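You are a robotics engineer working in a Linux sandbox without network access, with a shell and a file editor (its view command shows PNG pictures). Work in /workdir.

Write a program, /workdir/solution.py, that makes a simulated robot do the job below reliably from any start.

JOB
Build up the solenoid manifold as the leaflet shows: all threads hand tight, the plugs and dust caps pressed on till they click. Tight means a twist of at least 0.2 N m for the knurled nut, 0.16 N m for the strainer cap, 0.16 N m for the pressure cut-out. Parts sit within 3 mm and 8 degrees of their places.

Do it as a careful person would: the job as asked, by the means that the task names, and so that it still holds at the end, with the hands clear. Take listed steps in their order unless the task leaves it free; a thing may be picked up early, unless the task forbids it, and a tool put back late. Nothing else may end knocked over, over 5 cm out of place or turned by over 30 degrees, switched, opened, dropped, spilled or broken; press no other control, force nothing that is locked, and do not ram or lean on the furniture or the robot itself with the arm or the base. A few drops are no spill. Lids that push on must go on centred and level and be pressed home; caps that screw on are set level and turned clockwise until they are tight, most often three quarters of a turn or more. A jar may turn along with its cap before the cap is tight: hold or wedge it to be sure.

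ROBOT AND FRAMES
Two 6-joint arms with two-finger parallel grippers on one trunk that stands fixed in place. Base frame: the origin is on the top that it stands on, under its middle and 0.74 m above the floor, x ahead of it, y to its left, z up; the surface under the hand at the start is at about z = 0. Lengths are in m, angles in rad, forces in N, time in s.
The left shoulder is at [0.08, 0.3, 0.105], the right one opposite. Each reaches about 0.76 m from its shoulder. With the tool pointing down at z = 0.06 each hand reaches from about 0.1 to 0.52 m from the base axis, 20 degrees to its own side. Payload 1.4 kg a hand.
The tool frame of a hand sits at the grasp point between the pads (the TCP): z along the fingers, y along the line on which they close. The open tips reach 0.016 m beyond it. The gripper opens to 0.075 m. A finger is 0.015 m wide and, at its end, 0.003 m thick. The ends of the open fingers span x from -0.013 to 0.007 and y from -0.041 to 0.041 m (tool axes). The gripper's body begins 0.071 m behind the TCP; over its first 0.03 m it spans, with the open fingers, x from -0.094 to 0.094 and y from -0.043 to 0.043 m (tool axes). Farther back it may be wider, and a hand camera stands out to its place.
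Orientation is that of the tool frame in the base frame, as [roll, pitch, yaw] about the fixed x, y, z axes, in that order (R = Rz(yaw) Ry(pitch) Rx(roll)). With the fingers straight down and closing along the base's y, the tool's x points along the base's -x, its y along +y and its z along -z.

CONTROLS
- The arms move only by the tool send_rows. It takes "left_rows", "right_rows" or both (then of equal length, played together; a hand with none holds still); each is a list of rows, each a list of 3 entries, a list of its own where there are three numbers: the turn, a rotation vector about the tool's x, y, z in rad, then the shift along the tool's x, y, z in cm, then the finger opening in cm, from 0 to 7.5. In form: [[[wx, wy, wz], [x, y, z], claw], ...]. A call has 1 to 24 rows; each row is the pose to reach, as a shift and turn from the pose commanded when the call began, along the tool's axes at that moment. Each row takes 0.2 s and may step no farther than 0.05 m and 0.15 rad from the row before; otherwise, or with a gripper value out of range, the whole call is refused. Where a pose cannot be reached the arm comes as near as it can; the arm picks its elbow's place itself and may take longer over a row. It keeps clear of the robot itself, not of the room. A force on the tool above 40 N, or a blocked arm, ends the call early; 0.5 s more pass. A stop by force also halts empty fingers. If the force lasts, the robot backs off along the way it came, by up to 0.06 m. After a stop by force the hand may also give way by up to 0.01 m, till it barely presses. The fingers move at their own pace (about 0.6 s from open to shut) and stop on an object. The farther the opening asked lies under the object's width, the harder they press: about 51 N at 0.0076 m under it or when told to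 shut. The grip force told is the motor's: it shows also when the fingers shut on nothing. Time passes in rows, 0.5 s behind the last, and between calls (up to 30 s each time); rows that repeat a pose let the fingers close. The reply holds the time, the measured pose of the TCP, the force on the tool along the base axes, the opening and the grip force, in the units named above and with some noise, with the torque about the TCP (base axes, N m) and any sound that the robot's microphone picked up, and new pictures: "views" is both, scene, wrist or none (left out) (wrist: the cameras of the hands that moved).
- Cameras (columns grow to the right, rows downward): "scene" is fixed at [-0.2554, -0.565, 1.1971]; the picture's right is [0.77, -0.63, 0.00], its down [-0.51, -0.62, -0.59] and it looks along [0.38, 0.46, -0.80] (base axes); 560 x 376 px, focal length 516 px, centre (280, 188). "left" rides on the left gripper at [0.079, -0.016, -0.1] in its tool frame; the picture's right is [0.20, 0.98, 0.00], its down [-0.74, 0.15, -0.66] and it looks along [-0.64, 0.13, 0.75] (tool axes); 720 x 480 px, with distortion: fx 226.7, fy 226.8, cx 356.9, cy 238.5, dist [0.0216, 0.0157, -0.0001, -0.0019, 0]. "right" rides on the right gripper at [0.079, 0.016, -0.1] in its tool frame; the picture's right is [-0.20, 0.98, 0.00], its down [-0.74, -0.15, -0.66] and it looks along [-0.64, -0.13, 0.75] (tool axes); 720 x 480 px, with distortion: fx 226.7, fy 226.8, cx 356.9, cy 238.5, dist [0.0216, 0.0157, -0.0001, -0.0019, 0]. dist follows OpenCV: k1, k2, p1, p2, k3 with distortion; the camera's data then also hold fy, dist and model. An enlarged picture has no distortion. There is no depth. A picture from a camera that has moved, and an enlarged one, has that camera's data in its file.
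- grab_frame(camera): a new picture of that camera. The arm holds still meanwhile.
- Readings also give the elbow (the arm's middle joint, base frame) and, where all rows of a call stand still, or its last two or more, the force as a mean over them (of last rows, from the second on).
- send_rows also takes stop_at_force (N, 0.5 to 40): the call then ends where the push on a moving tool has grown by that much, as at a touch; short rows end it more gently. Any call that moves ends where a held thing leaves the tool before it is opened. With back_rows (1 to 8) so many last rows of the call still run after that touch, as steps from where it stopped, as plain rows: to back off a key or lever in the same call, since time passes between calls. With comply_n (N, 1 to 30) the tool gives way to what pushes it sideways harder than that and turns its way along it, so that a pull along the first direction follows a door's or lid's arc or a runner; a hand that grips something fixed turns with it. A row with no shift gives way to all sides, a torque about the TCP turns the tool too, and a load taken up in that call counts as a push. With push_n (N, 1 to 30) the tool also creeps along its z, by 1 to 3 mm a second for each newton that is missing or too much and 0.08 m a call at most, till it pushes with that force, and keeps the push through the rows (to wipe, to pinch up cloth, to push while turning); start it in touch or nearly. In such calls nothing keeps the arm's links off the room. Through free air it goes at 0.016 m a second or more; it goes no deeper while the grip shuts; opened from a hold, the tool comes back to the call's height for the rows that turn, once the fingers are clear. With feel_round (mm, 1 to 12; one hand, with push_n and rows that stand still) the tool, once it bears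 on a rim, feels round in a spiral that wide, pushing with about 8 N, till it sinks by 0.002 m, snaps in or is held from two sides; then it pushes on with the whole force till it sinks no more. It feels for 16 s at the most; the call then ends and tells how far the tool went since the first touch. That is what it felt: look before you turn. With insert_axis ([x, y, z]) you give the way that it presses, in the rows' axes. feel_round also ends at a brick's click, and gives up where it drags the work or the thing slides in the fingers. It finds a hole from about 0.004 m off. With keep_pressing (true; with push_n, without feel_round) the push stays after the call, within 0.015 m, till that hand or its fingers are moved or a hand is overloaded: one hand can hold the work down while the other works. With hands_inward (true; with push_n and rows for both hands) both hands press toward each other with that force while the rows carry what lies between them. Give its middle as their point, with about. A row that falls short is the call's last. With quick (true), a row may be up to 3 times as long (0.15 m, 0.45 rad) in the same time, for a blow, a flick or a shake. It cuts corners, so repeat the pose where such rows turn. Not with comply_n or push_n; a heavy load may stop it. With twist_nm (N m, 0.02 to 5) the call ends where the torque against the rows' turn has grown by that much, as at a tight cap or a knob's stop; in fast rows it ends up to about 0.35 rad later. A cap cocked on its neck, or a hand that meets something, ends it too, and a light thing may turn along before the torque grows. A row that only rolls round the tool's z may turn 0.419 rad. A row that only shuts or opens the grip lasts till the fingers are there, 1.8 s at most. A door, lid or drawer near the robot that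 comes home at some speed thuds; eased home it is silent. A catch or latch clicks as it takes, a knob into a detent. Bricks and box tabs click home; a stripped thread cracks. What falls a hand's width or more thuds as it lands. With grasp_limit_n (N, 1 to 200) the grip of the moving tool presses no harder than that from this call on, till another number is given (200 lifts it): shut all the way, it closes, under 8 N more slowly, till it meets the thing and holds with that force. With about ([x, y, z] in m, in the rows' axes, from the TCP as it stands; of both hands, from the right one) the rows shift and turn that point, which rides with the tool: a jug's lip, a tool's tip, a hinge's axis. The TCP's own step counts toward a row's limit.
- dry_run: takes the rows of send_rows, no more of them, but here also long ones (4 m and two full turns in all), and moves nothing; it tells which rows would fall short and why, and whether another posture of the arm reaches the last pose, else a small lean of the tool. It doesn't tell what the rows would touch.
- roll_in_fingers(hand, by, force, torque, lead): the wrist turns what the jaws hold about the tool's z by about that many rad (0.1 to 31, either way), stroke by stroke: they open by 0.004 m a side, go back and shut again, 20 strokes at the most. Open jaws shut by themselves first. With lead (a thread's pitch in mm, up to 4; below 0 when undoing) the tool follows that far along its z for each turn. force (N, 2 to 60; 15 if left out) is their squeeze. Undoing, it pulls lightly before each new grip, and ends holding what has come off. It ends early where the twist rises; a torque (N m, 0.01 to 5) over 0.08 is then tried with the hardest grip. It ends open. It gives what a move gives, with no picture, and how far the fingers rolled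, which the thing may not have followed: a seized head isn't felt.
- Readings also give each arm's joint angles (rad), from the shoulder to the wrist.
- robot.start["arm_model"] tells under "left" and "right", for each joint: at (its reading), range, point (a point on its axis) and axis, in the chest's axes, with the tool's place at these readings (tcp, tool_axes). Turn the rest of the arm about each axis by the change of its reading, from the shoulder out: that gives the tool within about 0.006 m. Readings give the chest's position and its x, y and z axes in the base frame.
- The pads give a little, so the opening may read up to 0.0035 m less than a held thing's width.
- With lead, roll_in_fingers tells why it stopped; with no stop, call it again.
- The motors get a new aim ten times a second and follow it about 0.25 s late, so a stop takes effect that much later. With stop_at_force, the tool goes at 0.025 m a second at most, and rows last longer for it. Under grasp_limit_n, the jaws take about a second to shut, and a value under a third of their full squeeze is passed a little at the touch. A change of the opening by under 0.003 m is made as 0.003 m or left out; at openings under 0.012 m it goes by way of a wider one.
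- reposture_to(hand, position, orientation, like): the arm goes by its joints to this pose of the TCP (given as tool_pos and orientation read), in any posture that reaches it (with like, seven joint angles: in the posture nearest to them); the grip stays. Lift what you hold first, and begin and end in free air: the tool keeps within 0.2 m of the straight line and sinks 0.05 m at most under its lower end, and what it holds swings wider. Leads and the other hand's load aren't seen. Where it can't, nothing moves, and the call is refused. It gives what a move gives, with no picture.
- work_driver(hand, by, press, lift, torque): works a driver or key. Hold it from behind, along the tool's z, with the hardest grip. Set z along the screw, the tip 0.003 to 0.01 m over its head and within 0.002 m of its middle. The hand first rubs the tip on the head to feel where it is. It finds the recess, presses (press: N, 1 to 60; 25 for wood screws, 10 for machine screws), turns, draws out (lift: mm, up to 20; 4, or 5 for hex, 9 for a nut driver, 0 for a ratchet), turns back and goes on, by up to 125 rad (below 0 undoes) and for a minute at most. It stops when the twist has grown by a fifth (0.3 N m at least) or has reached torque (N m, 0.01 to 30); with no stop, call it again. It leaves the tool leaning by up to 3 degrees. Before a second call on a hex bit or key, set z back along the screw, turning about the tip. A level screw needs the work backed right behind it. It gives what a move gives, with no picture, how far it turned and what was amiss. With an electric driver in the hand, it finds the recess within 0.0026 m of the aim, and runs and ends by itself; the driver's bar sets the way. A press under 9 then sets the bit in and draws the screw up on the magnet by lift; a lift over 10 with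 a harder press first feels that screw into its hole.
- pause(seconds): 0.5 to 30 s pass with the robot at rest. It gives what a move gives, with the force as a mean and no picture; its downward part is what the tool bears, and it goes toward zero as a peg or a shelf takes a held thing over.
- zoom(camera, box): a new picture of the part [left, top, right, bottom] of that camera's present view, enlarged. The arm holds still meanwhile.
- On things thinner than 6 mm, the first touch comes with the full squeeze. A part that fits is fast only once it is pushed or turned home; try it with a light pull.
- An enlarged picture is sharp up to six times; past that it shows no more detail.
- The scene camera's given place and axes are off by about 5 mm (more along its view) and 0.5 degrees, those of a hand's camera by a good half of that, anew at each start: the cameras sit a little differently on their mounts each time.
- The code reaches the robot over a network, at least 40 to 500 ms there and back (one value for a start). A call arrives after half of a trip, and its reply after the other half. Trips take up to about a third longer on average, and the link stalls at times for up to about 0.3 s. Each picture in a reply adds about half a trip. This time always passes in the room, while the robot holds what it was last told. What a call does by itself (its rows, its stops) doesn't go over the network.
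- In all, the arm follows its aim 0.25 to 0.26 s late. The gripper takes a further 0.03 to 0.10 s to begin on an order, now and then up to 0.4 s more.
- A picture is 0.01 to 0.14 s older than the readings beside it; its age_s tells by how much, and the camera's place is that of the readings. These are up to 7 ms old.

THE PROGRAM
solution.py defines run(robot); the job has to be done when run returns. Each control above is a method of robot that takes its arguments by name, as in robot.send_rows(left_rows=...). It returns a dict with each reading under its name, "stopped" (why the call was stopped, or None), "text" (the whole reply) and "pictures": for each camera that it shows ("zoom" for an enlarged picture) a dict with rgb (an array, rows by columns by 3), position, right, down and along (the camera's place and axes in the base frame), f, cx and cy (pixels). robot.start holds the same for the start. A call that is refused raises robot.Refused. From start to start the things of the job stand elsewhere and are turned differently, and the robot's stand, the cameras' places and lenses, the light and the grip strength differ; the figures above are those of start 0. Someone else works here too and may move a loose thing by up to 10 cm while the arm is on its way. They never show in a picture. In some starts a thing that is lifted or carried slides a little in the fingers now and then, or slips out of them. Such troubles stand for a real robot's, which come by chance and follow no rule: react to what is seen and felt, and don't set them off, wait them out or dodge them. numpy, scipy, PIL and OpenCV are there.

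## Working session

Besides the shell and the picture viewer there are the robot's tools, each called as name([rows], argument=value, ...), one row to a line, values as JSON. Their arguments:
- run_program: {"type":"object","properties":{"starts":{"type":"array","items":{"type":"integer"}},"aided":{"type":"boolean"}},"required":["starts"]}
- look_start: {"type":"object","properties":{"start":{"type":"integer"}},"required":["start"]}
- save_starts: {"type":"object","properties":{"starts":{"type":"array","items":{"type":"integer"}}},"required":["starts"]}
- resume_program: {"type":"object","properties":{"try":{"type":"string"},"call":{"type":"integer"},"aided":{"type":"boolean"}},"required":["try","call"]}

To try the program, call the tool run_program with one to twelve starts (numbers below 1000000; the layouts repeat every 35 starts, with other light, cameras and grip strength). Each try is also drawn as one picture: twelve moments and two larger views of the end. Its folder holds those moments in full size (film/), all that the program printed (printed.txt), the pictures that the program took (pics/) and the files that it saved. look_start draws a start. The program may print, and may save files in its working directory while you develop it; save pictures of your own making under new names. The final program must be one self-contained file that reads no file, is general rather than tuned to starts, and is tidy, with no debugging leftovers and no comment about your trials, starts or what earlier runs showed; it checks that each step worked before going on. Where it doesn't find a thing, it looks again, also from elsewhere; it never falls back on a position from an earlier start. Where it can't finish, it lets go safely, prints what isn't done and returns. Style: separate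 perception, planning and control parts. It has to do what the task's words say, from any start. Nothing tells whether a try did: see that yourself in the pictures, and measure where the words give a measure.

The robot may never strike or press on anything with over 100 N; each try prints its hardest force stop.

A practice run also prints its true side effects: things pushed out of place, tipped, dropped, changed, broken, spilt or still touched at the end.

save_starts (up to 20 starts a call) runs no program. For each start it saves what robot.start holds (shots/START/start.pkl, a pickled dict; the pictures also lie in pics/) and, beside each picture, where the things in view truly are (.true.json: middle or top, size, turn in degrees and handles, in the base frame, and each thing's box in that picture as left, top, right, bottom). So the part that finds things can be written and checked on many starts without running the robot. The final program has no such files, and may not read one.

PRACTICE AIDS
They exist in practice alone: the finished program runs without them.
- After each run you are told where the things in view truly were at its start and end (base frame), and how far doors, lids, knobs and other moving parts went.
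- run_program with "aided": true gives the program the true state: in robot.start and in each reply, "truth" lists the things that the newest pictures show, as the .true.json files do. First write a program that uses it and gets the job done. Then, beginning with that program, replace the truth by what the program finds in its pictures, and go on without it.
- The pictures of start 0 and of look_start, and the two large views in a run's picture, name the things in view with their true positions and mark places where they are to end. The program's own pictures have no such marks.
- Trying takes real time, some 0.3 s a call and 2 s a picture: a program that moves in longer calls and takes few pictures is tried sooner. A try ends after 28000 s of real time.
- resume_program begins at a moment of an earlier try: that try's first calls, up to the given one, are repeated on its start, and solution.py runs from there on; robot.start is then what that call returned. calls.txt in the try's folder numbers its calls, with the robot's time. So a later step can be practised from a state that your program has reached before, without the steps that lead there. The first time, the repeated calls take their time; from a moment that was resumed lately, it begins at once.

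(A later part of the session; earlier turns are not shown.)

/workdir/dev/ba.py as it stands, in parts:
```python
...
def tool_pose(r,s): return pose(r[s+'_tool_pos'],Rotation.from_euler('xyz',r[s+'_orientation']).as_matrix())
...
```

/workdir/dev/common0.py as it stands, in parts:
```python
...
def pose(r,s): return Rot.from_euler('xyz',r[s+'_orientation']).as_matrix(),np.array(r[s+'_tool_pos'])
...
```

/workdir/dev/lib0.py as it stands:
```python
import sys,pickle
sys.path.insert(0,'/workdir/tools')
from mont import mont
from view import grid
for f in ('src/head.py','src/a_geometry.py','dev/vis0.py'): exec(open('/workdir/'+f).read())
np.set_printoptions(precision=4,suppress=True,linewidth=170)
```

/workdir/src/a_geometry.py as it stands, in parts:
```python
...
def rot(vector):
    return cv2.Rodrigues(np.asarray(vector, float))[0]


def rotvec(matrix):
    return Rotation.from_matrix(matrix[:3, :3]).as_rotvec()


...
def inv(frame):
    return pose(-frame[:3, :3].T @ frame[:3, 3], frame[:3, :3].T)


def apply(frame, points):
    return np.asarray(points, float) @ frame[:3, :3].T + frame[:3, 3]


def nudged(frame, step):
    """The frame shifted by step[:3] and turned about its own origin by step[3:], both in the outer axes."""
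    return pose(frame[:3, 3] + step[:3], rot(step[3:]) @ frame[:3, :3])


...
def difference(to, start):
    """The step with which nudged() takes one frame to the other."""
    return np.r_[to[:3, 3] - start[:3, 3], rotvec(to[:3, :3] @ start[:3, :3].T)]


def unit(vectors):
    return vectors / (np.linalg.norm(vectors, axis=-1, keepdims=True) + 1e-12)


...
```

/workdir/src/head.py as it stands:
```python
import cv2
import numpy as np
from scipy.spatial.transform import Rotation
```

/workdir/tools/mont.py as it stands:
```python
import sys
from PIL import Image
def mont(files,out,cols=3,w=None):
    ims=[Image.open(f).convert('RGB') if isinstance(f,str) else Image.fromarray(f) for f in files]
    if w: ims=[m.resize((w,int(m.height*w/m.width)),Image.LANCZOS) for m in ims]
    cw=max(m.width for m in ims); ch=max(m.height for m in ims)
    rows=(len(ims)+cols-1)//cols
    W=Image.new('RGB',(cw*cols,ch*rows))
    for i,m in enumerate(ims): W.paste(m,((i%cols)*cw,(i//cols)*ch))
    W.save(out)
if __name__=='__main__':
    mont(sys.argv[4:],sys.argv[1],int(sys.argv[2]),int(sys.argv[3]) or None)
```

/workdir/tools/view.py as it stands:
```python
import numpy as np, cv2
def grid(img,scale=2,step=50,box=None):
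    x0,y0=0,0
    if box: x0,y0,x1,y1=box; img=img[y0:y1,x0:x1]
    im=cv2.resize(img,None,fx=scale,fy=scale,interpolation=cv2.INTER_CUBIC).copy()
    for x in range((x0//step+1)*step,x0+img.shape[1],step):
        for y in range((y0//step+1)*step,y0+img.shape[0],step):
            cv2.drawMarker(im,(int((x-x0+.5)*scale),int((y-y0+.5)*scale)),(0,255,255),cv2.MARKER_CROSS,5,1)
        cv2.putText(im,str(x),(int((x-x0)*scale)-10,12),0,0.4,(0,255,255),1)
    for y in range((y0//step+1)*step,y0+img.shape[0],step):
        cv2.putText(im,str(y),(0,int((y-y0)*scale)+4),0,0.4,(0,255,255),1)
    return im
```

run_program(starts=[0], aided=true)

```text
start 0: the program ran to its end; ended at 219 s after 175 calls; force stops 0; side effects: none; picture: runs/007_start0/film.png
truly, at the start (base frame, m): seal ring middle [0.221, 0.168, 0.004], turned 94.0 degrees; valve coil middle [0.174, 0.244, 0.02], turned -83.0 degrees; seal ring middle [0.328, 0.429, 0.004], turned 26.0 degrees; valve coil middle [0.252, 0.263, 0.02], turned 174.0 degrees; seal ring middle [0.377, 0.496, 0.004], turned 117.0 degrees; valve coil middle [0.451, 0.272, 0.02], turned -176.0 degrees; mesh strainer middle [0.502, 0.408, 0.024], turned 157.0 degrees; knurled nut middle [0.087, 0.135, 0.008], turned 127.0 degrees; coil plug middle [0.244, 0.093, 0.013], turned -1.0 degrees; knurled nut middle [0.145, 0.039, 0.008], turned -115.0 degrees; coil plug middle [0.357, 0.045, 0.021], turned 24.0 degrees; knurled nut middle [0.457, 0.031, 0.008], turned 108.0 degrees; coil plug middle [0.181, -0.092, 0.013], turned 8.0 degrees; strainer cap middle [0.275, 0.642, 0.014], turned -152.0 degrees; pressure cut-out middle [0.227, -0.3, 0.013], turned -18.0 degrees; dust cap middle [0.458,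 0.095, 0.008], turned -158.0 degrees
truly, at the end (base frame, m): seal ring middle [0.221, 0.168, 0.004], turned 94.0 degrees; valve coil middle [0.174, 0.244, 0.02], turned -83.0 degrees; seal ring middle [0.328, 0.429, 0.004], turned 26.0 degrees; valve coil middle [0.252, 0.263, 0.02], turned 174.0 degrees; seal ring middle [0.377, 0.496, 0.004], turned 117.0 degrees; valve coil middle [0.451, 0.272, 0.02], turned -176.0 degrees; mesh strainer middle [0.502, 0.408, 0.024], turned 157.0 degrees; knurled nut middle [0.087, 0.135, 0.008], turned 127.0 degrees; coil plug middle [0.171, 0.102, 0.013], turned 8.0 degrees; knurled nut middle [0.145, 0.039, 0.008], turned -115.0 degrees; coil plug middle [0.357, 0.045, 0.021], turned 24.0 degrees; knurled nut middle [0.457, 0.031, 0.008], turned 108.0 degrees; coil plug middle [0.181, -0.092, 0.013], turned 8.0 degrees; strainer cap middle [0.275, 0.642, 0.014], turned -152.0 degrees; pressure cut-out middle [0.227, -0.3, 0.013], turned -18.0 degrees; dust cap middle [0.458, 0.095, 0.008], turned -158.0 degrees
1.1997] F [0.8, 2.7, 0.8] None
right cmd [ 0.28 -0.17  0.14] err mm [-98.3  77.3  -5.9] deg [  0.0105   0.5875 131.1995] F [0.2, -0.1, -2.1] None
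right cmd [ 0.28 -0.17  0.14] err mm [-98.3  77.3  -6. ] deg [-0.3207  0.3568 45.2564] F [-0.6, 0.1, -1.2] None
right cmd [ 0.28 -0.17  0.11] err mm [-99.5  77.9  -2.4] deg [-0.2147  0.2039 45.3142] F [0.6, 0.2, -0.7] None
right cmd [ 0.28 -0.17  0.14] err mm [-98.5  76.4  -5.7] deg [-0.4612  0.4631 45.0842] F [0.4, 1.3, -2.0] None
right cmd [ 0.28 -0.17  0.14] err mm [-98.4  77.8  -5.1] deg [ -0.4108  -0.0106 -40.4001] F [-0.4, -0.6, -0.7] None
right cmd [ 0.28 -0.17  0.11] err mm [-97.2  79.   -1.7] deg [  0.1266  -0.0795 -40.2283] F [0.2, 0.2, 1.4] None
right cmd [ 0.28 -0.17  0.14] err mm [-98.   78.2  -6.2] deg [ -0.3526  -0.0051 -40.1136] F [-0.8, -1.0, -0.9] None
right cmd [ 0.35 -0.35  0.15] err mm [-213.4  122.1   -6.5] deg [  0.0637  -0.2943 -10.9199] F [-0.2, 1.3, 1.5] None
left cmd [0.33 0.06 0.16] err mm [-161.2 -110.8    4.8] deg [-2.3909 -0.3288 40.9746] F [-2.9, 4.9, -3.7] None
left cmd [0.33 0.06 0.16] err mm [-159.9 -110.3    2.8] deg [ -2.5524   1.1679 104.4881] F [-1.4, 2.0, -2.6] None
left cmd [0.33 0.06 0.16] err mm [-158.6 -111.1    2.5] deg [-2.2199 -0.5032 33.0467] F [0.7, -1.7, 1.4] None
left cmd [0.33 0.06 0.26] err mm [-159.4 -110.   -81.8] deg [-8.2472 53.62   74.3224] F [-0.4, 2.8, -0.9] None
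left cmd [0.33 0.06 0.26] err mm [-160.7 -108.8  -84.4] deg [-54.1471  57.2649 126.8857] F [-1.2, 2.5, -1.9] None
left cmd [0.33 0.06 0.26] err mm [-158.  -108.5  -85.8] deg [-10.0765  53.7121  76.83  ] F [-0.7, 2.2, -1.6] None
left cmd [0.33 0.06 0.26] err mm [-157.9 -108.7  -85.7] deg [36.286  33.9952  3.7616] F [-0.1, -1.5, 1.5] None
left cmd [0.33 0.06 0.26] err mm [-158.8 -108.1  -85. ] deg [36.3028 33.9769  3.708 ] F [0.6, 2.1, -1.6] None
left cmd [0.33 0.06 0.26] err mm [-158.1 -106.5  -86.6] deg [13.451  46.3204 41.4848] F [-1.4, 2.1, -1.7] None
left cmd [0.33 0.06 0.26] err mm [-158.1 -107.2  -86.2] deg [13.3382 46.2197 41.2366] F [-0.7, 0.1, 0.7] None
left cmd [0.33 0.06 0.26] err mm [-157.8 -107.3  -86.2] deg [13.3382 46.2197 41.2366] F [0.2, 0.5, 0.9] None
left cmd [0.33 0.06 0.26] err mm [-158.2 -107.   -86.2] deg [13.379  46.0197 41.1789] F [-0.1, 1.8, -0.3] None
left cmd [0.33 0.06 0.26] err mm [-157.7 -107.1  -86.2] deg [13.3568 46.0292 41.2328] F [-0.1, 0.4, -0.1] None
left cmd [0.33 0.06 0.26] err mm [-157.8 -107.2  -86.4] deg [13.545  46.0413 41.4122] F [-0.5, 1.2, -0.9] None
```

```bash
cd /workdir/runs/007_start0; grep -n "" printed.txt | awk 'length>0' | cut -c1-170 | sed -n '28,56p;78,100p'
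```

```text
28:left cmd [0.244 0.093 0.14 ] err mm [  3.3 157.   16.5] deg [  -0.2966   -0.1875 -100.0064] F [-1.0, 0.1, -1.0] None
29:left cmd [0.244 0.093 0.14 ] err mm [  3.4 156.6  16.4] deg [  -0.1956   -0.3976 -163.0315] F [-0.6, 1.0, -1.6] None
30:left cmd [0.244 0.093 0.07 ] err mm [  2.8 156.6  18.2] deg [  -0.2749   -0.42   -163.0315] F [1.3, 0.4, 0.1] None
31:left cmd [0.244 0.093 0.14 ] err mm [  1.3 157.1  13.8] deg [   0.0305   -0.5907 -162.9737] F [-0.5, -0.9, -1.3] None
32:left cmd [0.244 0.093 0.14 ] err mm [  1.4 157.4  14.6] deg [ -0.1647   0.4707 128.3841] F [0.3, 0.0, -0.9] None
33:left cmd [0.244 0.093 0.07 ] err mm [  4.1 156.6  20.2] deg [ -0.5308   0.589  128.4978] F [-0.4, 0.4, 1.2] None
34:left cmd [0.244 0.093 0.14 ] err mm [  4.7 157.4  15.6] deg [ -0.2394   0.7172 128.6116] F [-1.5, -0.2, -2.1] None
35:left cmd [0.244 0.093 0.14 ] err mm [  4.7 157.4  15.6] deg [-0.4913  0.4126 65.5871] F [-1.8, -0.5, -1.2] None
36:left cmd [0.244 0.093 0.07 ] err mm [  3.9 157.1  19.8] deg [-0.6454  0.1904 65.5306] F [0.9, 0.9, 1.5] None
37:left cmd [0.244 0.093 0.14 ] err mm [  4.9 160.9  14. ] deg [-0.4931  0.4112 65.9881] F [-0.8, -0.9, -1.4] None
38:left cmd [0.244 0.093 0.15 ] err mm [  5.1 160.8  10.4] deg [-0.4933  0.411  66.0454] F [-1.8, -0.8, -3.6] None
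39:left cmd [0.145 0.039 0.14 ] err mm [111.7 101.   14.1] deg [-0.5678  0.4006 66.539 ] F [-0.8, 1.0, -0.1] None
40:left cmd [0.145 0.039 0.05 ] err mm [112.9  98.9  16. ] deg [-1.0622  0.332  66.3656] F [-0.1, -0.1, 0.8] None
41:left cmd [0.145 0.039 0.14 ] err mm [111.8 100.7  12.9] deg [-0.2517  0.4901 66.1387] F [-0.7, 0.7, -2.2] None
42:left cmd [0.145 0.039 0.14 ] err mm [112.1  98.5  13.9] deg [-0.4791  0.2357 65.3372] F [0.1, -1.8, 0.4] None
43:left cmd [0.145 0.039 0.05 ] err mm [111.9  98.4  16.4] deg [-0.8592  0.1519 65.7355] F [0.3, -0.7, 1.0] None
44:left cmd [0.145 0.039 0.14 ] err mm [110.4  99.6  11.1] deg [-0.1966  0.3924 66.0832] F [-1.8, 0.1, -2.8] None
45:left cmd [0.145 0.039 0.14 ] err mm [112.6  98.7  13.9] deg [-0.6259  0.2415 65.4644] F [2.0, -1.2, 0.9] None
46:left cmd [0.145 0.039 0.05 ] err mm [114.9  97.5  16.7] deg [-1.3175  0.0117 65.8658] F [1.7, -0.3, 2.6] None
47:left cmd [0.145 0.039 0.14 ] err mm [111.7 104.9   7.4] deg [-0.3781  0.4492 65.9794] F [-1.8, -0.3, -1.6] None
48:left cmd [0.33 0.3  0.15] err mm [-136.3  -53.7    6.3] deg [-0.67   -0.0918 56.9865] F [1.4, -1.7, 1.1] None
49:left cmd [0.33 0.3  0.15] err mm [-136.3  -53.7    6.3] deg [-0.67   -0.0918 56.9865] F [0.0, -1.5, 0.8] None
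50:left cmd [0.255  0.6418 0.14  ] err mm [ -65.4009 -393.3085   14.7   ] deg [-0.7737 -0.1524 56.4381] F [1.2, -2.3, 1.3] None
51:left cmd [0.255  0.6418 0.06  ] err mm [ -63.7009 -393.8085   12.6   ] deg [-0.7737 -0.1524 56.4381] F [0.8, 0.5, 1.9] None
52:left cmd [0.255  0.6418 0.14  ] err mm [ -67.3009 -395.2085   11.8   ] deg [-0.4886  0.0717 56.5527] F [-1.5, 0.7, -1.1] None
53:left cmd [0.2644 0.6251 0.14  ] err mm [ -68.0556 -380.0679   12.8   ] deg [-0.8816 -0.7169 16.7355] F [0.9, -0.5, 0.6] None
54:left cmd [0.2644 0.6251 0.06  ] err mm [ -68.0556 -378.3679   13.2   ] deg [-0.8332 -0.6147 17.1361] F [1.6, -0.6, 3.0] None
55:left cmd [0.2644 0.6251 0.14  ] err mm [ -69.0556 -378.1679    9.5   ] deg [-0.7641 -0.4566 17.1355] F [-1.2, -0.6, -1.1] None
56:left cmd [0.2835 0.6239 0.14  ] err mm [ -78.9966 -376.6946   10.3   ] deg [ -0.5719  -1.0648 -22.9101] F [1.6, -0.1, 0.6] None
78:right cmd [ 0.227 -0.3    0.14 ] err mm [-1.2 -0.4 -2.3] deg [-0.0724  0.3325  0.023 ] F [-0.9, 1.1, -3.0] None
79:right cmd [ 0.227 -0.3    0.14 ] err mm [-2.4  0.7 -0.5] deg [-0.0393  0.3055 -0.4346] F [-0.5, -1.4, -1.5] None
80:right cmd [ 0.227 -0.3    0.06 ] err mm [1.9 1.  1.8] deg [-0.0563 -0.4473  0.0814] F [0.1, 0.4, 1.7] None
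81:right cmd [ 0.227 -0.3    0.14 ] err mm [ 0.6 -0.1 -1.4] deg [-0.0753  0.0515 -0.034 ] F [-0.4, 1.7, -2.6] None
82:right cmd [ 0.227 -0.3    0.14 ] err mm [1.8 1.4 0.6] deg [ 0.0206 -0.1935 -0.6537] F [1.1, 0.4, 0.1] None
83:right cmd [ 0.227 -0.3    0.06 ] err mm [0.7 0.9 2.8] deg [ 0.1177 -0.3356 -0.3674] F [0.9, 0.3, 1.8] None
84:right cmd [ 0.227 -0.3    0.14 ] err mm [-0.3 -0.2 -4. ] deg [-0.0536  0.2408 -0.2527] F [-0.5, 1.8, -1.3] None
85:right cmd [ 0.227 -0.3    0.14 ] err mm [ 2.  -0.1  0.4] deg [-0.1095 -0.048  -0.4817] F [1.8, -0.1, 1.2] None
86:right cmd [ 0.227 -0.3    0.06 ] err mm [-0.8 -0.6  1.4] deg [-0.0875 -0.2187 -0.195 ] F [0.1, 0.6, 1.3] None
87:right cmd [ 0.227 -0.3    0.14 ] err mm [-1.  -0.7 -0.6] deg [-0.1254  0.0758 -0.0234] F [-1.0, -0.3, -1.9] None
88:right cmd [ 0.227 -0.3    0.15 ] err mm [-1.  -0.6 -0.3] deg [-0.1166  0.0084 -0.0234] F [-1.0, -0.9, -0.3] None
89:right cmd [ 0.181 -0.092  0.14 ] err mm [ 0.1 -2.8 -2.3] deg [-0.2084  0.1607 -0.0866] F [-0.7, -2.0, -1.3] None
90:right cmd [ 0.181 -0.092  0.06 ] err mm [0.4 0.8 3. ] deg [ 0.163  -0.1257 -0.0866] F [1.1, 1.3, 0.9] None
91:right cmd [ 0.181 -0.092  0.14 ] err mm [ 0.7 -1.  -2.7] deg [-0.2538  0.1957 -0.0866] F [-0.9, -0.2, -1.6] None
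92:right cmd [ 0.181 -0.092  0.14 ] err mm [-0.1 -1.3 -0.9] deg [-0.1314  0.0648 -0.4196] F [0.1, -2.6, -0.4] None
93:right cmd [ 0.181 -0.092  0.06 ] err mm [2.  0.7 0.4] deg [ 0.3086 -0.171  -0.2473] F [0.0, -0.7, 2.9] None
94:right cmd [ 0.181 -0.092  0.14 ] err mm [ 1.  -1.5 -2. ] deg [-0.5108  0.3281 -0.0172] F [-0.6, -0.3, -0.8] None
95:right cmd [ 0.181 -0.092  0.14 ] err mm [ 1.2 -0.9  0.1] deg [  0.106   -0.1021 -19.2128] F [0.3, -0.6, -1.0] None
96:right cmd [ 0.181 -0.092  0.06 ] err mm [-0.1  0.8  0. ] deg [  0.5075  -0.1386 -18.8693] F [0.4, 0.3, 2.2] None
97:right cmd [ 0.181 -0.092  0.14 ] err mm [ 0.1 -0.7 -4.2] deg [ -0.175   -0.0183 -18.8116] F [0.2, -0.6, -1.9] None
98:right cmd [ 0.181 -0.092  0.14 ] err mm [ 0.1 -1.5 -3.7] deg [ -0.375   -0.2276 -81.6074] F [-0.3, -0.5, -2.3] None
99:right cmd [ 0.181 -0.092  0.06 ] err mm [1.3 0.5 0. ] deg [  0.2679   0.0222 -81.5506] F [-0.5, 0.5, 0.8] None
100:right cmd [ 0.181 -0.092  0.14 ] err mm [ 1.   0.9 -7. ] deg [ -0.8819  -0.1896 -81.3786] F [0.1, 0.7, -2.8] None
```

```bash
cd /workdir/runs/007_start0; python3 - <<'EOF'
import pickle,sys
sys.path.insert(0,'/workdir/tools')
from mont import mont
L=pickle.load(open('log.pkl','rb'))
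d={l['name']:l for l in L}
seen=set()
for l in L:
    if 'read' in l:
        for ln in l['read']['text'].split('\n'):
            if not any(ln.startswith(k) for k in ('left_','right_','clock','chest','left joints','right joints')) and ln[:40] not in seen: seen.add(ln[:40]);print(ln)
print([k for k in d['cut_0']['read']])
print({k:v for k,v in d['fingw0']['pic'].items() if k!='rgb'},d['fingw0']['pic']['rgb'].shape)
mont([d[k]['pic']['rgb'] for k in ('coil_0','coil_1','coil_2','cut_0','cut_1','cut_2','cut_3','plugb_0','plugb_1','fing7','fing0','fingw2')],'/tmp/a.png',3,600)
EOF
```

```text
left hand out of reach, approached as far as the arm can: row 6 (row 6: joint 4 at its end (1 is at the shoulder); short by 0.008 m and 0.017 rad)
['stopped', 'text', 'clock', 'left_tool_pos', 'left_orientation', 'left_contact_force', 'left_torque', 'left_grip_width', 'left_finger_force', 'left_joint angles', 'left_elbow', 'right_tool_pos', 'right_orientation', 'right_contact_force', 'right_torque', 'right_grip_width', 'right_finger_force', 'right_joint angles', 'right_elbow', "right joints allow a turn about the tool's z of", 'chest position', 'chest axes', 'truth']
{'position': array([ 0.0781, -0.0688,  0.2574]), 'right': array([-0.2725,  0.9604, -0.0584]), 'down': array([0.593 , 0.2153, 0.7759]), 'along': array([ 0.7578,  0.1768, -0.6282]), 'f': 236.7, 'cx': 355.8, 'cy': 239.5, 'age_s': 0.049} (482, 720, 3)
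```

View /tmp/a.png

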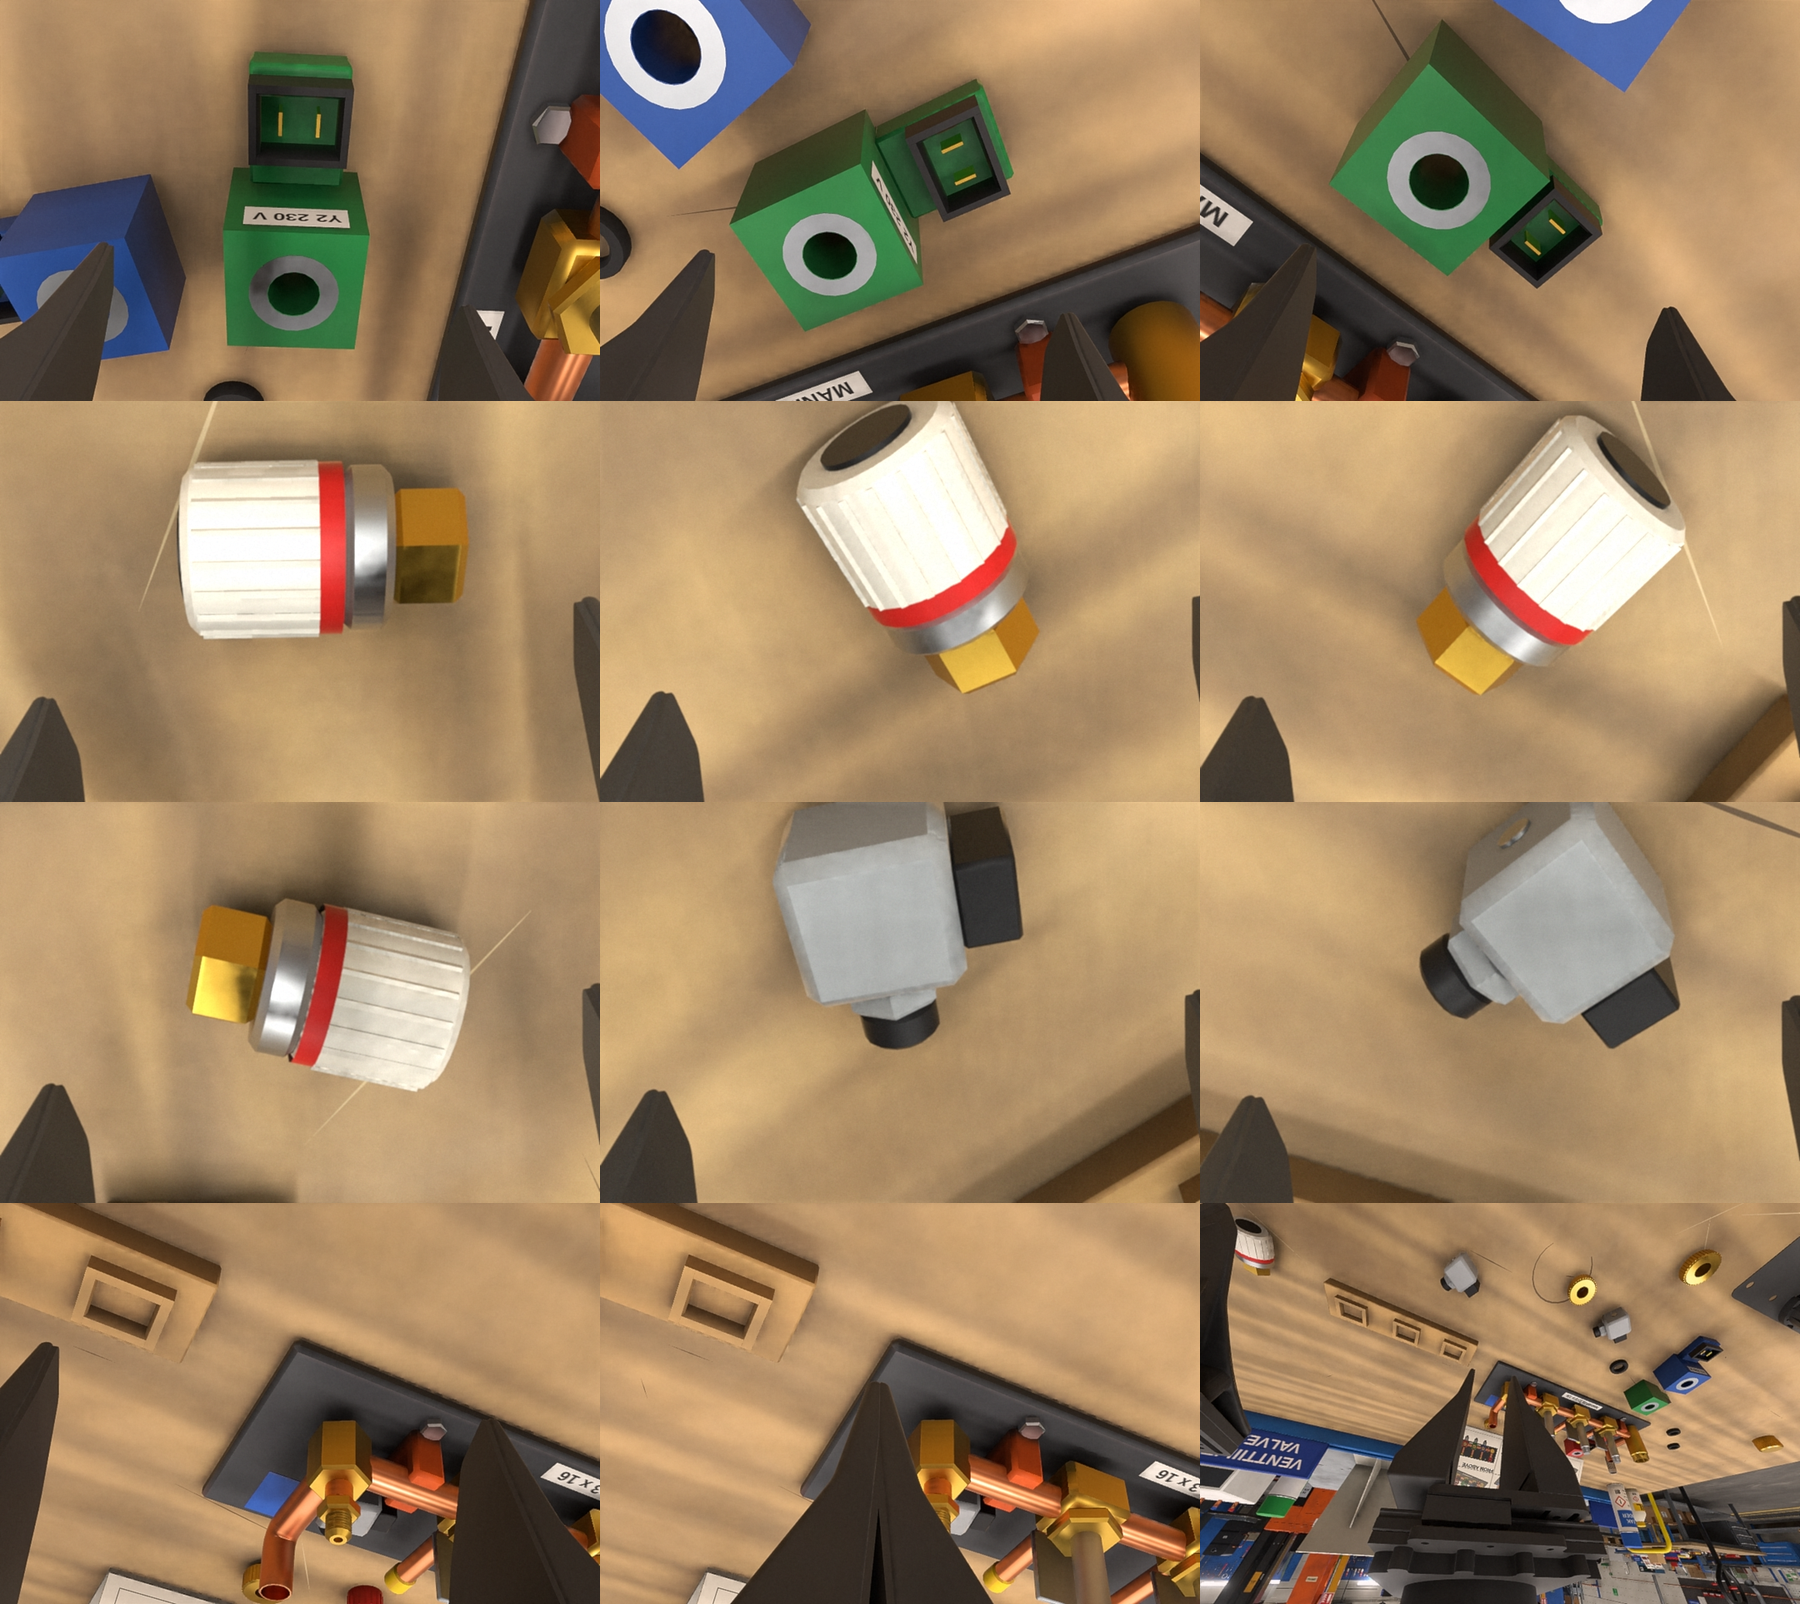

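```bash
cd /workdir; cat > src/c_kinematics.py <<'EOF'
# =====================================================================================================================
# Kinematics
# =====================================================================================================================

REAL_JOINTS = [0, 1, 3, 4, 5, 6]
UPRIGHT = np.array([0, 0, 0, 0, np.pi / 2, 0])


class Chain:
    """One arm's joints: a turntable, three parallel pitch joints, a yaw joint and a roll joint."""

    def __init__(self, model, chest):
        self.limits = np.array(model["range"])[REAL_JOINTS]
        self.at = np.array(model["at"])[REAL_JOINTS]
        self.points = np.array(model["point"])[REAL_JOINTS] + chest
        self.axes = unit(np.array(model["axis"])[REAL_JOINTS])
        self.tool = pose(model["tcp"] + chest, Rotation.from_matrix(np.transpose(model["tool_axes"])).as_matrix())
        links = self.links(UPRIGHT[None])[0]
        self.points = np.array([apply(link, point) for link, point in zip(links, self.points)])
        self.axes = np.round([link[:3, :3] @ axis for link, axis in zip(links, self.axes)])
        self.tool = pose((links[5] @ self.tool)[:3, 3])
        self.at, self.base = UPRIGHT, self.points[0, :2]
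        self.wrist = np.array([self.points[5, 0], self.base[1], self.points[4, 2]])

    def links(self, joints):
        """For each row of joint angles, how each of the six links has moved from the model's posture."""
        moved, result = np.eye(4), []
        for point, axis, angle in zip(self.points, self.axes, (joints - self.at).T):
            cross = np.cross(np.eye(3), axis)
            step = np.tile(np.eye(4), (len(joints), 1, 1))
            step[:, :3, :3] += np.sin(angle)[:, None, None] * cross + (1 - np.cos(angle))[:, None, None] * (cross @ cross)
            step[:, :3, 3] = point - step[:, :3, :3] @ point
            moved = moved @ step
            result.append(moved)
        return np.stack(result, 1)

    def forward(self, joints):
        tools = self.links(np.atleast_2d(joints))[:, 5] @ self.tool
        return tools if np.ndim(joints) == 2 else tools[0]

    def lines(self, joints):
        """A point on each joint's axis, the axes, and the tool's pose."""
        links = self.links(joints[None])[0]
        points = np.einsum("kij,kj->ki", links[:, :3, :3], self.points) + links[:, :3, 3]
        return points, np.einsum("kij,kj->ki", links[:, :3, :3], self.axes), links[5] @ self.tool

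    def jacobian(self, joints):
        points, axes, tool = self.lines(joints)
        return np.r_[np.cross(axes, tool[:3, 3] - points).T, axes.T]

    def inverse(self, tools):
        """The elbow-up joint angles for each tool pose, and the least room (rad) that they leave to any limit."""
        tools = np.reshape(tools, (-1, 4, 4))
        turn = tools[:, :3, :3]
        wrist = tools[:, :3, 3] + turn @ (self.wrist - self.tool[:3, 3]) - np.r_[self.base, 0]
        bearing = np.arctan2(wrist[:, 1], wrist[:, 0])
        local = Rotation.from_rotvec(-bearing[:, None] * Z).as_matrix() @ turn
        pitch = np.arctan2(local[:, 0, 2], local[:, 2, 2])
        pitch = (pitch + np.pi / 2) % (2 * np.pi) - np.pi / 2
        yaw, roll = -np.arcsin(np.clip(local[:, 1, 2], -1, 1)), np.arctan2(local[:, 1, 0], local[:, 1, 1])
        flat = self.points[:, 2] + 1j * (self.points[:, 0] - self.base[0])
        upper, fore, hand = flat[2] - flat[1], flat[3] - flat[2], self.wrist[2] - flat[3].real
        span = wrist[:, 2] + 1j * np.hypot(wrist[:, 0], wrist[:, 1]) - hand * np.exp(1j * pitch) - flat[1]
        cosine = (abs(span) ** 2 - abs(upper) ** 2 - abs(fore) ** 2) / (2 * abs(upper) * abs(fore))
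        bend = np.arccos(np.clip(cosine, -1, 1))
        elbow = bend - np.angle(fore / upper)
        shoulder = np.angle(span / (upper + fore * np.exp(1j * elbow)))
        joints = UPRIGHT + np.c_[bearing, shoulder, elbow, pitch - shoulder - elbow, yaw, roll] * self.axes.sum(1)
        room = np.minimum(joints - self.limits[:, 0], self.limits[:, 1] - joints).min(1)
        return joints, np.minimum(room, np.where(cosine < 1, bend - 0.35, -1))
EOF
cat > /tmp/t.py <<'EOF'
exec(open('/workdir/dev/lib0.py').read());exec(open('/workdir/src/c_kinematics.py').read())
L=pickle.load(open('/workdir/runs/007_start0/log.pkl','rb'))
st=pickle.load(open('/workdir/shots/0/start.pkl','rb'))
exec(open('/workdir/dev/ba.py').read())
for side in ('left','right'):
    c=Chain(st['arm_model'][side],np.array(st['chest position']))
    print(c.points,c.axes,c.tool)
    for l in L[::5]:
        if 'read' not in l: continue
        q=np.array(l['read'][side+'_joint angles'])[REAL_JOINTS];T=tool_pose(l['read'],side)
        qi,room=c.inverse(T)
        print(difference(c.forward(q),T)*1000,(qi[0]-q)*1000,room, np.abs(difference(c.forward(qi[0]),T)).max().round(5))
EOF
python3 /tmp/t.py
```

```text
[[ 0.0601  0.3001  0.0642]
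 [ 0.0801  0.3001  0.1051]
 [ 0.0801  0.3     0.3691]
 [ 0.0202  0.3001  0.6141]
 [-0.0193  0.3001  0.688 ]
 [ 0.0202  0.3001  0.7233]] [[ 0.  0. -1.]
 [ 0.  1.  0.]
 [ 0.  1.  0.]
 [ 0.  1.  0.]
 [-1.  0.  0.]
 [-0. -0. -1.]] [[1.     0.     0.     0.0642]
 [0.     1.     0.     0.3001]
 [0.     0.     1.     0.8544]
 [0.     0.     0.     1.    ]]
[-0.1804  0.1012  0.0694  0.1476  1.2114 -0.4189] [ 0.3375 -0.1921  0.4576 -1.4352  0.3563  0.7546] [0.3293] 1e-05
[ 0.2109 -0.1334  0.3827 -0.8513 -0.9637 -0.6043] [ 0.0346  0.3351  1.1242 -0.4355  0.7799  0.635 ] [0.0119] 3e-05
[-0.3041 -0.161  -0.3096 -0.1917  2.046  -1.6037] [-0.668  -1.0813 -0.4703 -0.4925  0.2935  0.935 ] [0.0116] 3e-05
[ 0.0014 -0.0875 -0.0797  0.1269 -0.1171  0.2586] [-0.8096  0.2309 -0.4085  0.2995 -0.1482 -1.0664] [0.3136] 3e-05
[ 0.2648 -0.135   0.233  -1.1073 -0.0299  0.192 ] [ 0.5114 -0.107   0.8811  0.0947  0.6977  0.2965] [0.0192] 3e-05
[-0.0552  0.2181  0.1186 -0.5768  0.8565 -0.5205] [ 0.9198  0.9981 -0.4603 -0.3321  1.062   1.4045] [0.1032] 2e-05
[-0.0552  0.2181  0.1186 -0.5768  0.8565 -0.5205] [ 0.9198  0.9981 -0.4603 -0.3321  1.062   1.4045] [0.1032] 2e-05
[ 0.1163 -0.1918 -0.0919 -0.5814 -0.7265 -0.9349] [-0.0884  0.1051 -0.5827  1.4147 -0.442   0.886 ] [0.0145] 3e-05
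[ 0.1924 -0.1014  0.6292 -1.9136 -1.0478  0.1964] [ 0.2197  1.0134  1.1536 -0.0019 -0.3239  0.0488] [0.0089] 2e-05
[-0.1084  0.0679  0.5481  0.2655 -2.1211  0.3749] [-1.2275  0.3106  1.948  -2.0315 -2.1992 -1.4618] [0.0089] 2e-05
[[ 0.0601 -0.2999  0.0642]
 [ 0.0801 -0.2998  0.1051]
 [ 0.08   -0.2999  0.3692]
 [ 0.0201 -0.2998  0.6142]
 [-0.0194 -0.2999  0.6881]
 [ 0.0201 -0.2999  0.7234]] [[ 0.  0.  1.]
 [ 0.  1.  0.]
 [ 0.  1.  0.]
 [ 0.  1.  0.]
 [ 1. -0.  0.]
 [-0. -0.  1.]] [[ 1.      0.      0.      0.064 ]
 [ 0.      1.      0.     -0.2999]
 [ 0.      0.      1.      0.8544]
 [ 0.      0.      0.      1.    ]]
[ 0.0076 -0.3851 -0.1075 -0.9811  0.44   -0.5693] [ 0.6527 -0.4514  0.1457 -0.1418 -0.9797  0.0578] [0.108] 0.0
[ 0.0076 -0.3851 -0.1075 -0.9811  0.44   -0.5693] [ 0.6527 -0.4514  0.1457 -0.1418 -0.9797  0.0578] [0.108] 0.0
[ 0.0076 -0.3851 -0.1075 -0.9811  0.44   -0.5693] [ 0.6527 -0.4514  0.1457 -0.1418 -0.9797  0.0578] [0.108] 0.0
[ 0.0076 -0.3851 -0.1075 -0.9811  0.44   -0.5693] [ 0.6527 -0.4514  0.1457 -0.1418 -0.9797  0.0578] [0.108] 0.0
[ 0.0076 -0.3851 -0.1075 -0.9811  0.44   -0.5693] [ 0.6527 -0.4514  0.1457 -0.1418 -0.9797  0.0578] [0.108] 0.0
[ 0.0485  0.1771  0.0548 -0.2477 -0.2962 -0.4084] [-0.6016 -0.4984  0.7418 -0.2385 -0.3897 -1.0086] [0.4681] 0.0
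[ 0.092   0.2914  0.2532 -0.1806  0.5337  0.4083] [-0.0236 -1.4215  2.4456 -1.4312  0.3873  0.3867] [0.2843] 0.0
[ 0.3185  0.0202 -0.1032 -0.3974  0.122  -0.4174] [ 0.7178 -1.2884  0.173   0.8213 -0.2917  0.3018] [0.0081] 0.0
[ 0.3185  0.0202 -0.1032 -0.3974  0.122  -0.4174] [ 0.7178 -1.2884  0.173   0.8213 -0.2917  0.3018] [0.0081] 0.0
[ 0.3185  0.0202 -0.1032 -0.3974  0.122  -0.4174] [ 0.7178 -1.2884  0.173   0.8213 -0.2917  0.3018] [0.0081] 0.0
```

```bash
cd /workdir; cat > dev/common1.py <<'EOF'
import pickle,time
LOG=[]
def tool_pose(r,s): return pose(r[s+'_tool_pos'],Rotation.from_euler('xyz',r[s+'_orientation']).as_matrix())
DOWN=np.diag([-1,1,-1.])
def down(yaw,tilt=0,side=0): return rot([0,0,yaw])@rot([0,-tilt,0])@rot([side,0,0])@DOWN
class H:
    def __init__(s,robot,side):
        s.r=robot;s.s=side;s.last=robot.start;s.c=Chain(robot.start['arm_model'][side],np.array([0,0,0.105]))
        s.cmd=tool_pose(robot.start,side);s.g=7.5
        p=robot.start['pictures'][side]; s.mount=inv(s.cmd)@pose(p['position'],Rotation.from_matrix(np.array([p['right'],p['down'],p['along']]).T).as_matrix());s.p0=p
    def q(s): return s.c.inverse(s.cmd)[0][0]
    def play(s,poses,hold=1,**kw):
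        poses=list(poses)+[poses[-1]]*hold
        while poses:
            part,poses=poses[:20],poses[20:]
            rows=[[list(rotvec(inv(s.cmd)@T)),list(100*(inv(s.cmd)@T)[:3,3]),s.g] for T in part]
            s.last=s.r.send_rows(**{s.s+'_rows':rows},**kw);s.cmd=part[-1]
            if s.last['stopped'] or 'out of reach' in s.last['text']:
                s.cmd=tool_pose(s.last,s.s);print('STOP',s.last['stopped'],s.last['text'][-300:]);break
        return s.last
    def joint(s,q,**kw):
        q0=s.q()
        for n in range(1,99):
            P=s.c.forward(q0+np.linspace(0,1,n+1)[:,None]*(q-q0))
            d=np.array([difference(a,b) for a,b in zip(P[1:],P[:-1])])
            if np.linalg.norm(d[:,:3],axis=1).max()<0.045 and np.linalg.norm(d[:,3:],axis=1).max()<0.145: break
        return s.play(P[1:],**kw)
    def go(s,T,**kw):
        q,room=s.c.inverse(T)
        if room[0]<0.02: print('unreachable',T[:3,3]);return None
        return s.joint(q[0],**kw)
    def line(s,T,step=0.03,**kw):
        d=difference(T,s.cmd);n=int(max(1,np.ceil(np.linalg.norm(d[:3])/step),np.ceil(np.linalg.norm(d[3:])/0.14)))
        return s.play([nudged(s.cmd,d*k/n) for k in range(1,n+1)],**kw)
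    def shot(s,name,box=None):
        r=s.r.grab_frame(camera=s.s) if box is None else s.r.zoom(camera=s.s,box=[float(b) for b in box])
        p=r['pictures'][s.s if box is None else 'zoom']
        LOG.append(dict(name=name,side=s.s,pic=p,truth=r.get('truth'),read={k:v for k,v in s.last.items() if k!='pictures'},cmd=s.cmd))
    def aim(s,name,P,w):
        l=apply(inv(s.cmd@s.mount),P);c=np.clip(s.p0['f']*l[:2]/l[2]+[357,238],[w/2,w/3],[720-w/2,480-w/3])
        s.shot(name,[c[0]-w/2,c[1]-w/3,c[0]+w/2,c[1]+w/3])
def scene_zoom(robot,name,P,w=93,**kw):
    p=robot.start['pictures']['scene'];d=np.array(P)-p['position']; z=d@p['along'];h=w*376/560
    c=np.clip([p['cx']+p['f']*(d@p['right'])/z,p['cy']+p['f']*(d@p['down'])/z],[w/2,h/2],[560-w/2,376-h/2])
    r=robot.zoom(camera='scene',box=[c[0]-w/2,c[1]-h/2,c[0]+w/2,c[1]+h/2]); LOG.append(dict(name=name,pic=r['pictures']['zoom'],truth=r.get('truth'),**kw))
def tiles(robot,name,read):
    for j in range(3):
        for i in range(3):
            r=robot.zoom(camera='scene',box=[i*560/3,j*376/3,(i+1)*560/3,(j+1)*376/3]); LOG.append(dict(name='%s%d'%(name,3*j+i),pic=r['pictures']['zoom'],truth=r.get('truth'),read={k:v for k,v in read.items() if k!='pictures'}))
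def save(robot): pickle.dump((robot.start,LOG),open('log.pkl','wb'))
EOF
cat src/head.py src/a_geometry.py src/c_kinematics.py dev/common1.py > solution.py; cat >> solution.py <<'EOF'
def run(robot):
    A=[H(robot,'left'),H(robot,'right')]
    tiles(robot,'A',robot.start)
    p=robot.start['pictures']['scene'];look=p['position']-p['along']*p['position'][2]/p['along'][2]
    look=np.array([0.33,np.clip(look[1],-0.25,0.22),0.04])
    for h in A:
        q=h.q();h.joint(np.array([q[0],-0.1,1.6,1.3,1.57,0]));h.joint(np.array([-1.3,-0.1,1.6,1.3,1.57,0]))
    tiles(robot,'B',A[1].last)
    rng=np.random.default_rng(int(abs(p['position'][0])*1e4))
    for h in A:
        k=0
        h.joint(np.array([0,-0.1,1.6,1.3,1.57,0]))
        for _ in range(20000):
            T=pose([rng.uniform(.15,.38),look[1]+rng.uniform(-.3,.3),rng.uniform(.145,.22)],down(rng.uniform(-3.1,3.1),rng.uniform(-.9,.5)*(k%2),rng.uniform(-.6,.6)*(k%2)))
            q,room=h.c.inverse(T);C=T@h.mount;l=apply(inv(C),look)
            if room[0]<0.05 or l[2]<0.1 or l[2]>0.4 or abs(l[0]/l[2])>0.6 or not -0.7<l[1]/l[2]<0.0: continue
            P=h.c.forward(h.q()+np.linspace(0,1,15)[:,None]*(q[0]-h.q()))
            pts=np.concatenate([apply(t,[[0,0,0.016],[0,.04,.016],[0,-.04,.016],[.09,0,-.09],[-.09,0,-.07],[0,.07,-.07],[0,-.07,-.07]]) for t in P])
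            if pts[:,2].min()<0.122 or pts[:,0].max()>0.47 or np.hypot(pts[:,0],pts[:,1]).min()<0.14: continue
            h.joint(q[0]);h.aim('m%s%d'%(h.s[0],k),look,480);k+=1
            if k==10: break
        h.joint(np.array([h.q()[0],-0.1,1.6,1.3,1.57,0]));h.joint(np.array([-1.3,-0.1,1.6,1.3,1.57,0]))
    save(robot)
EOF
```

```text
(no output)
```

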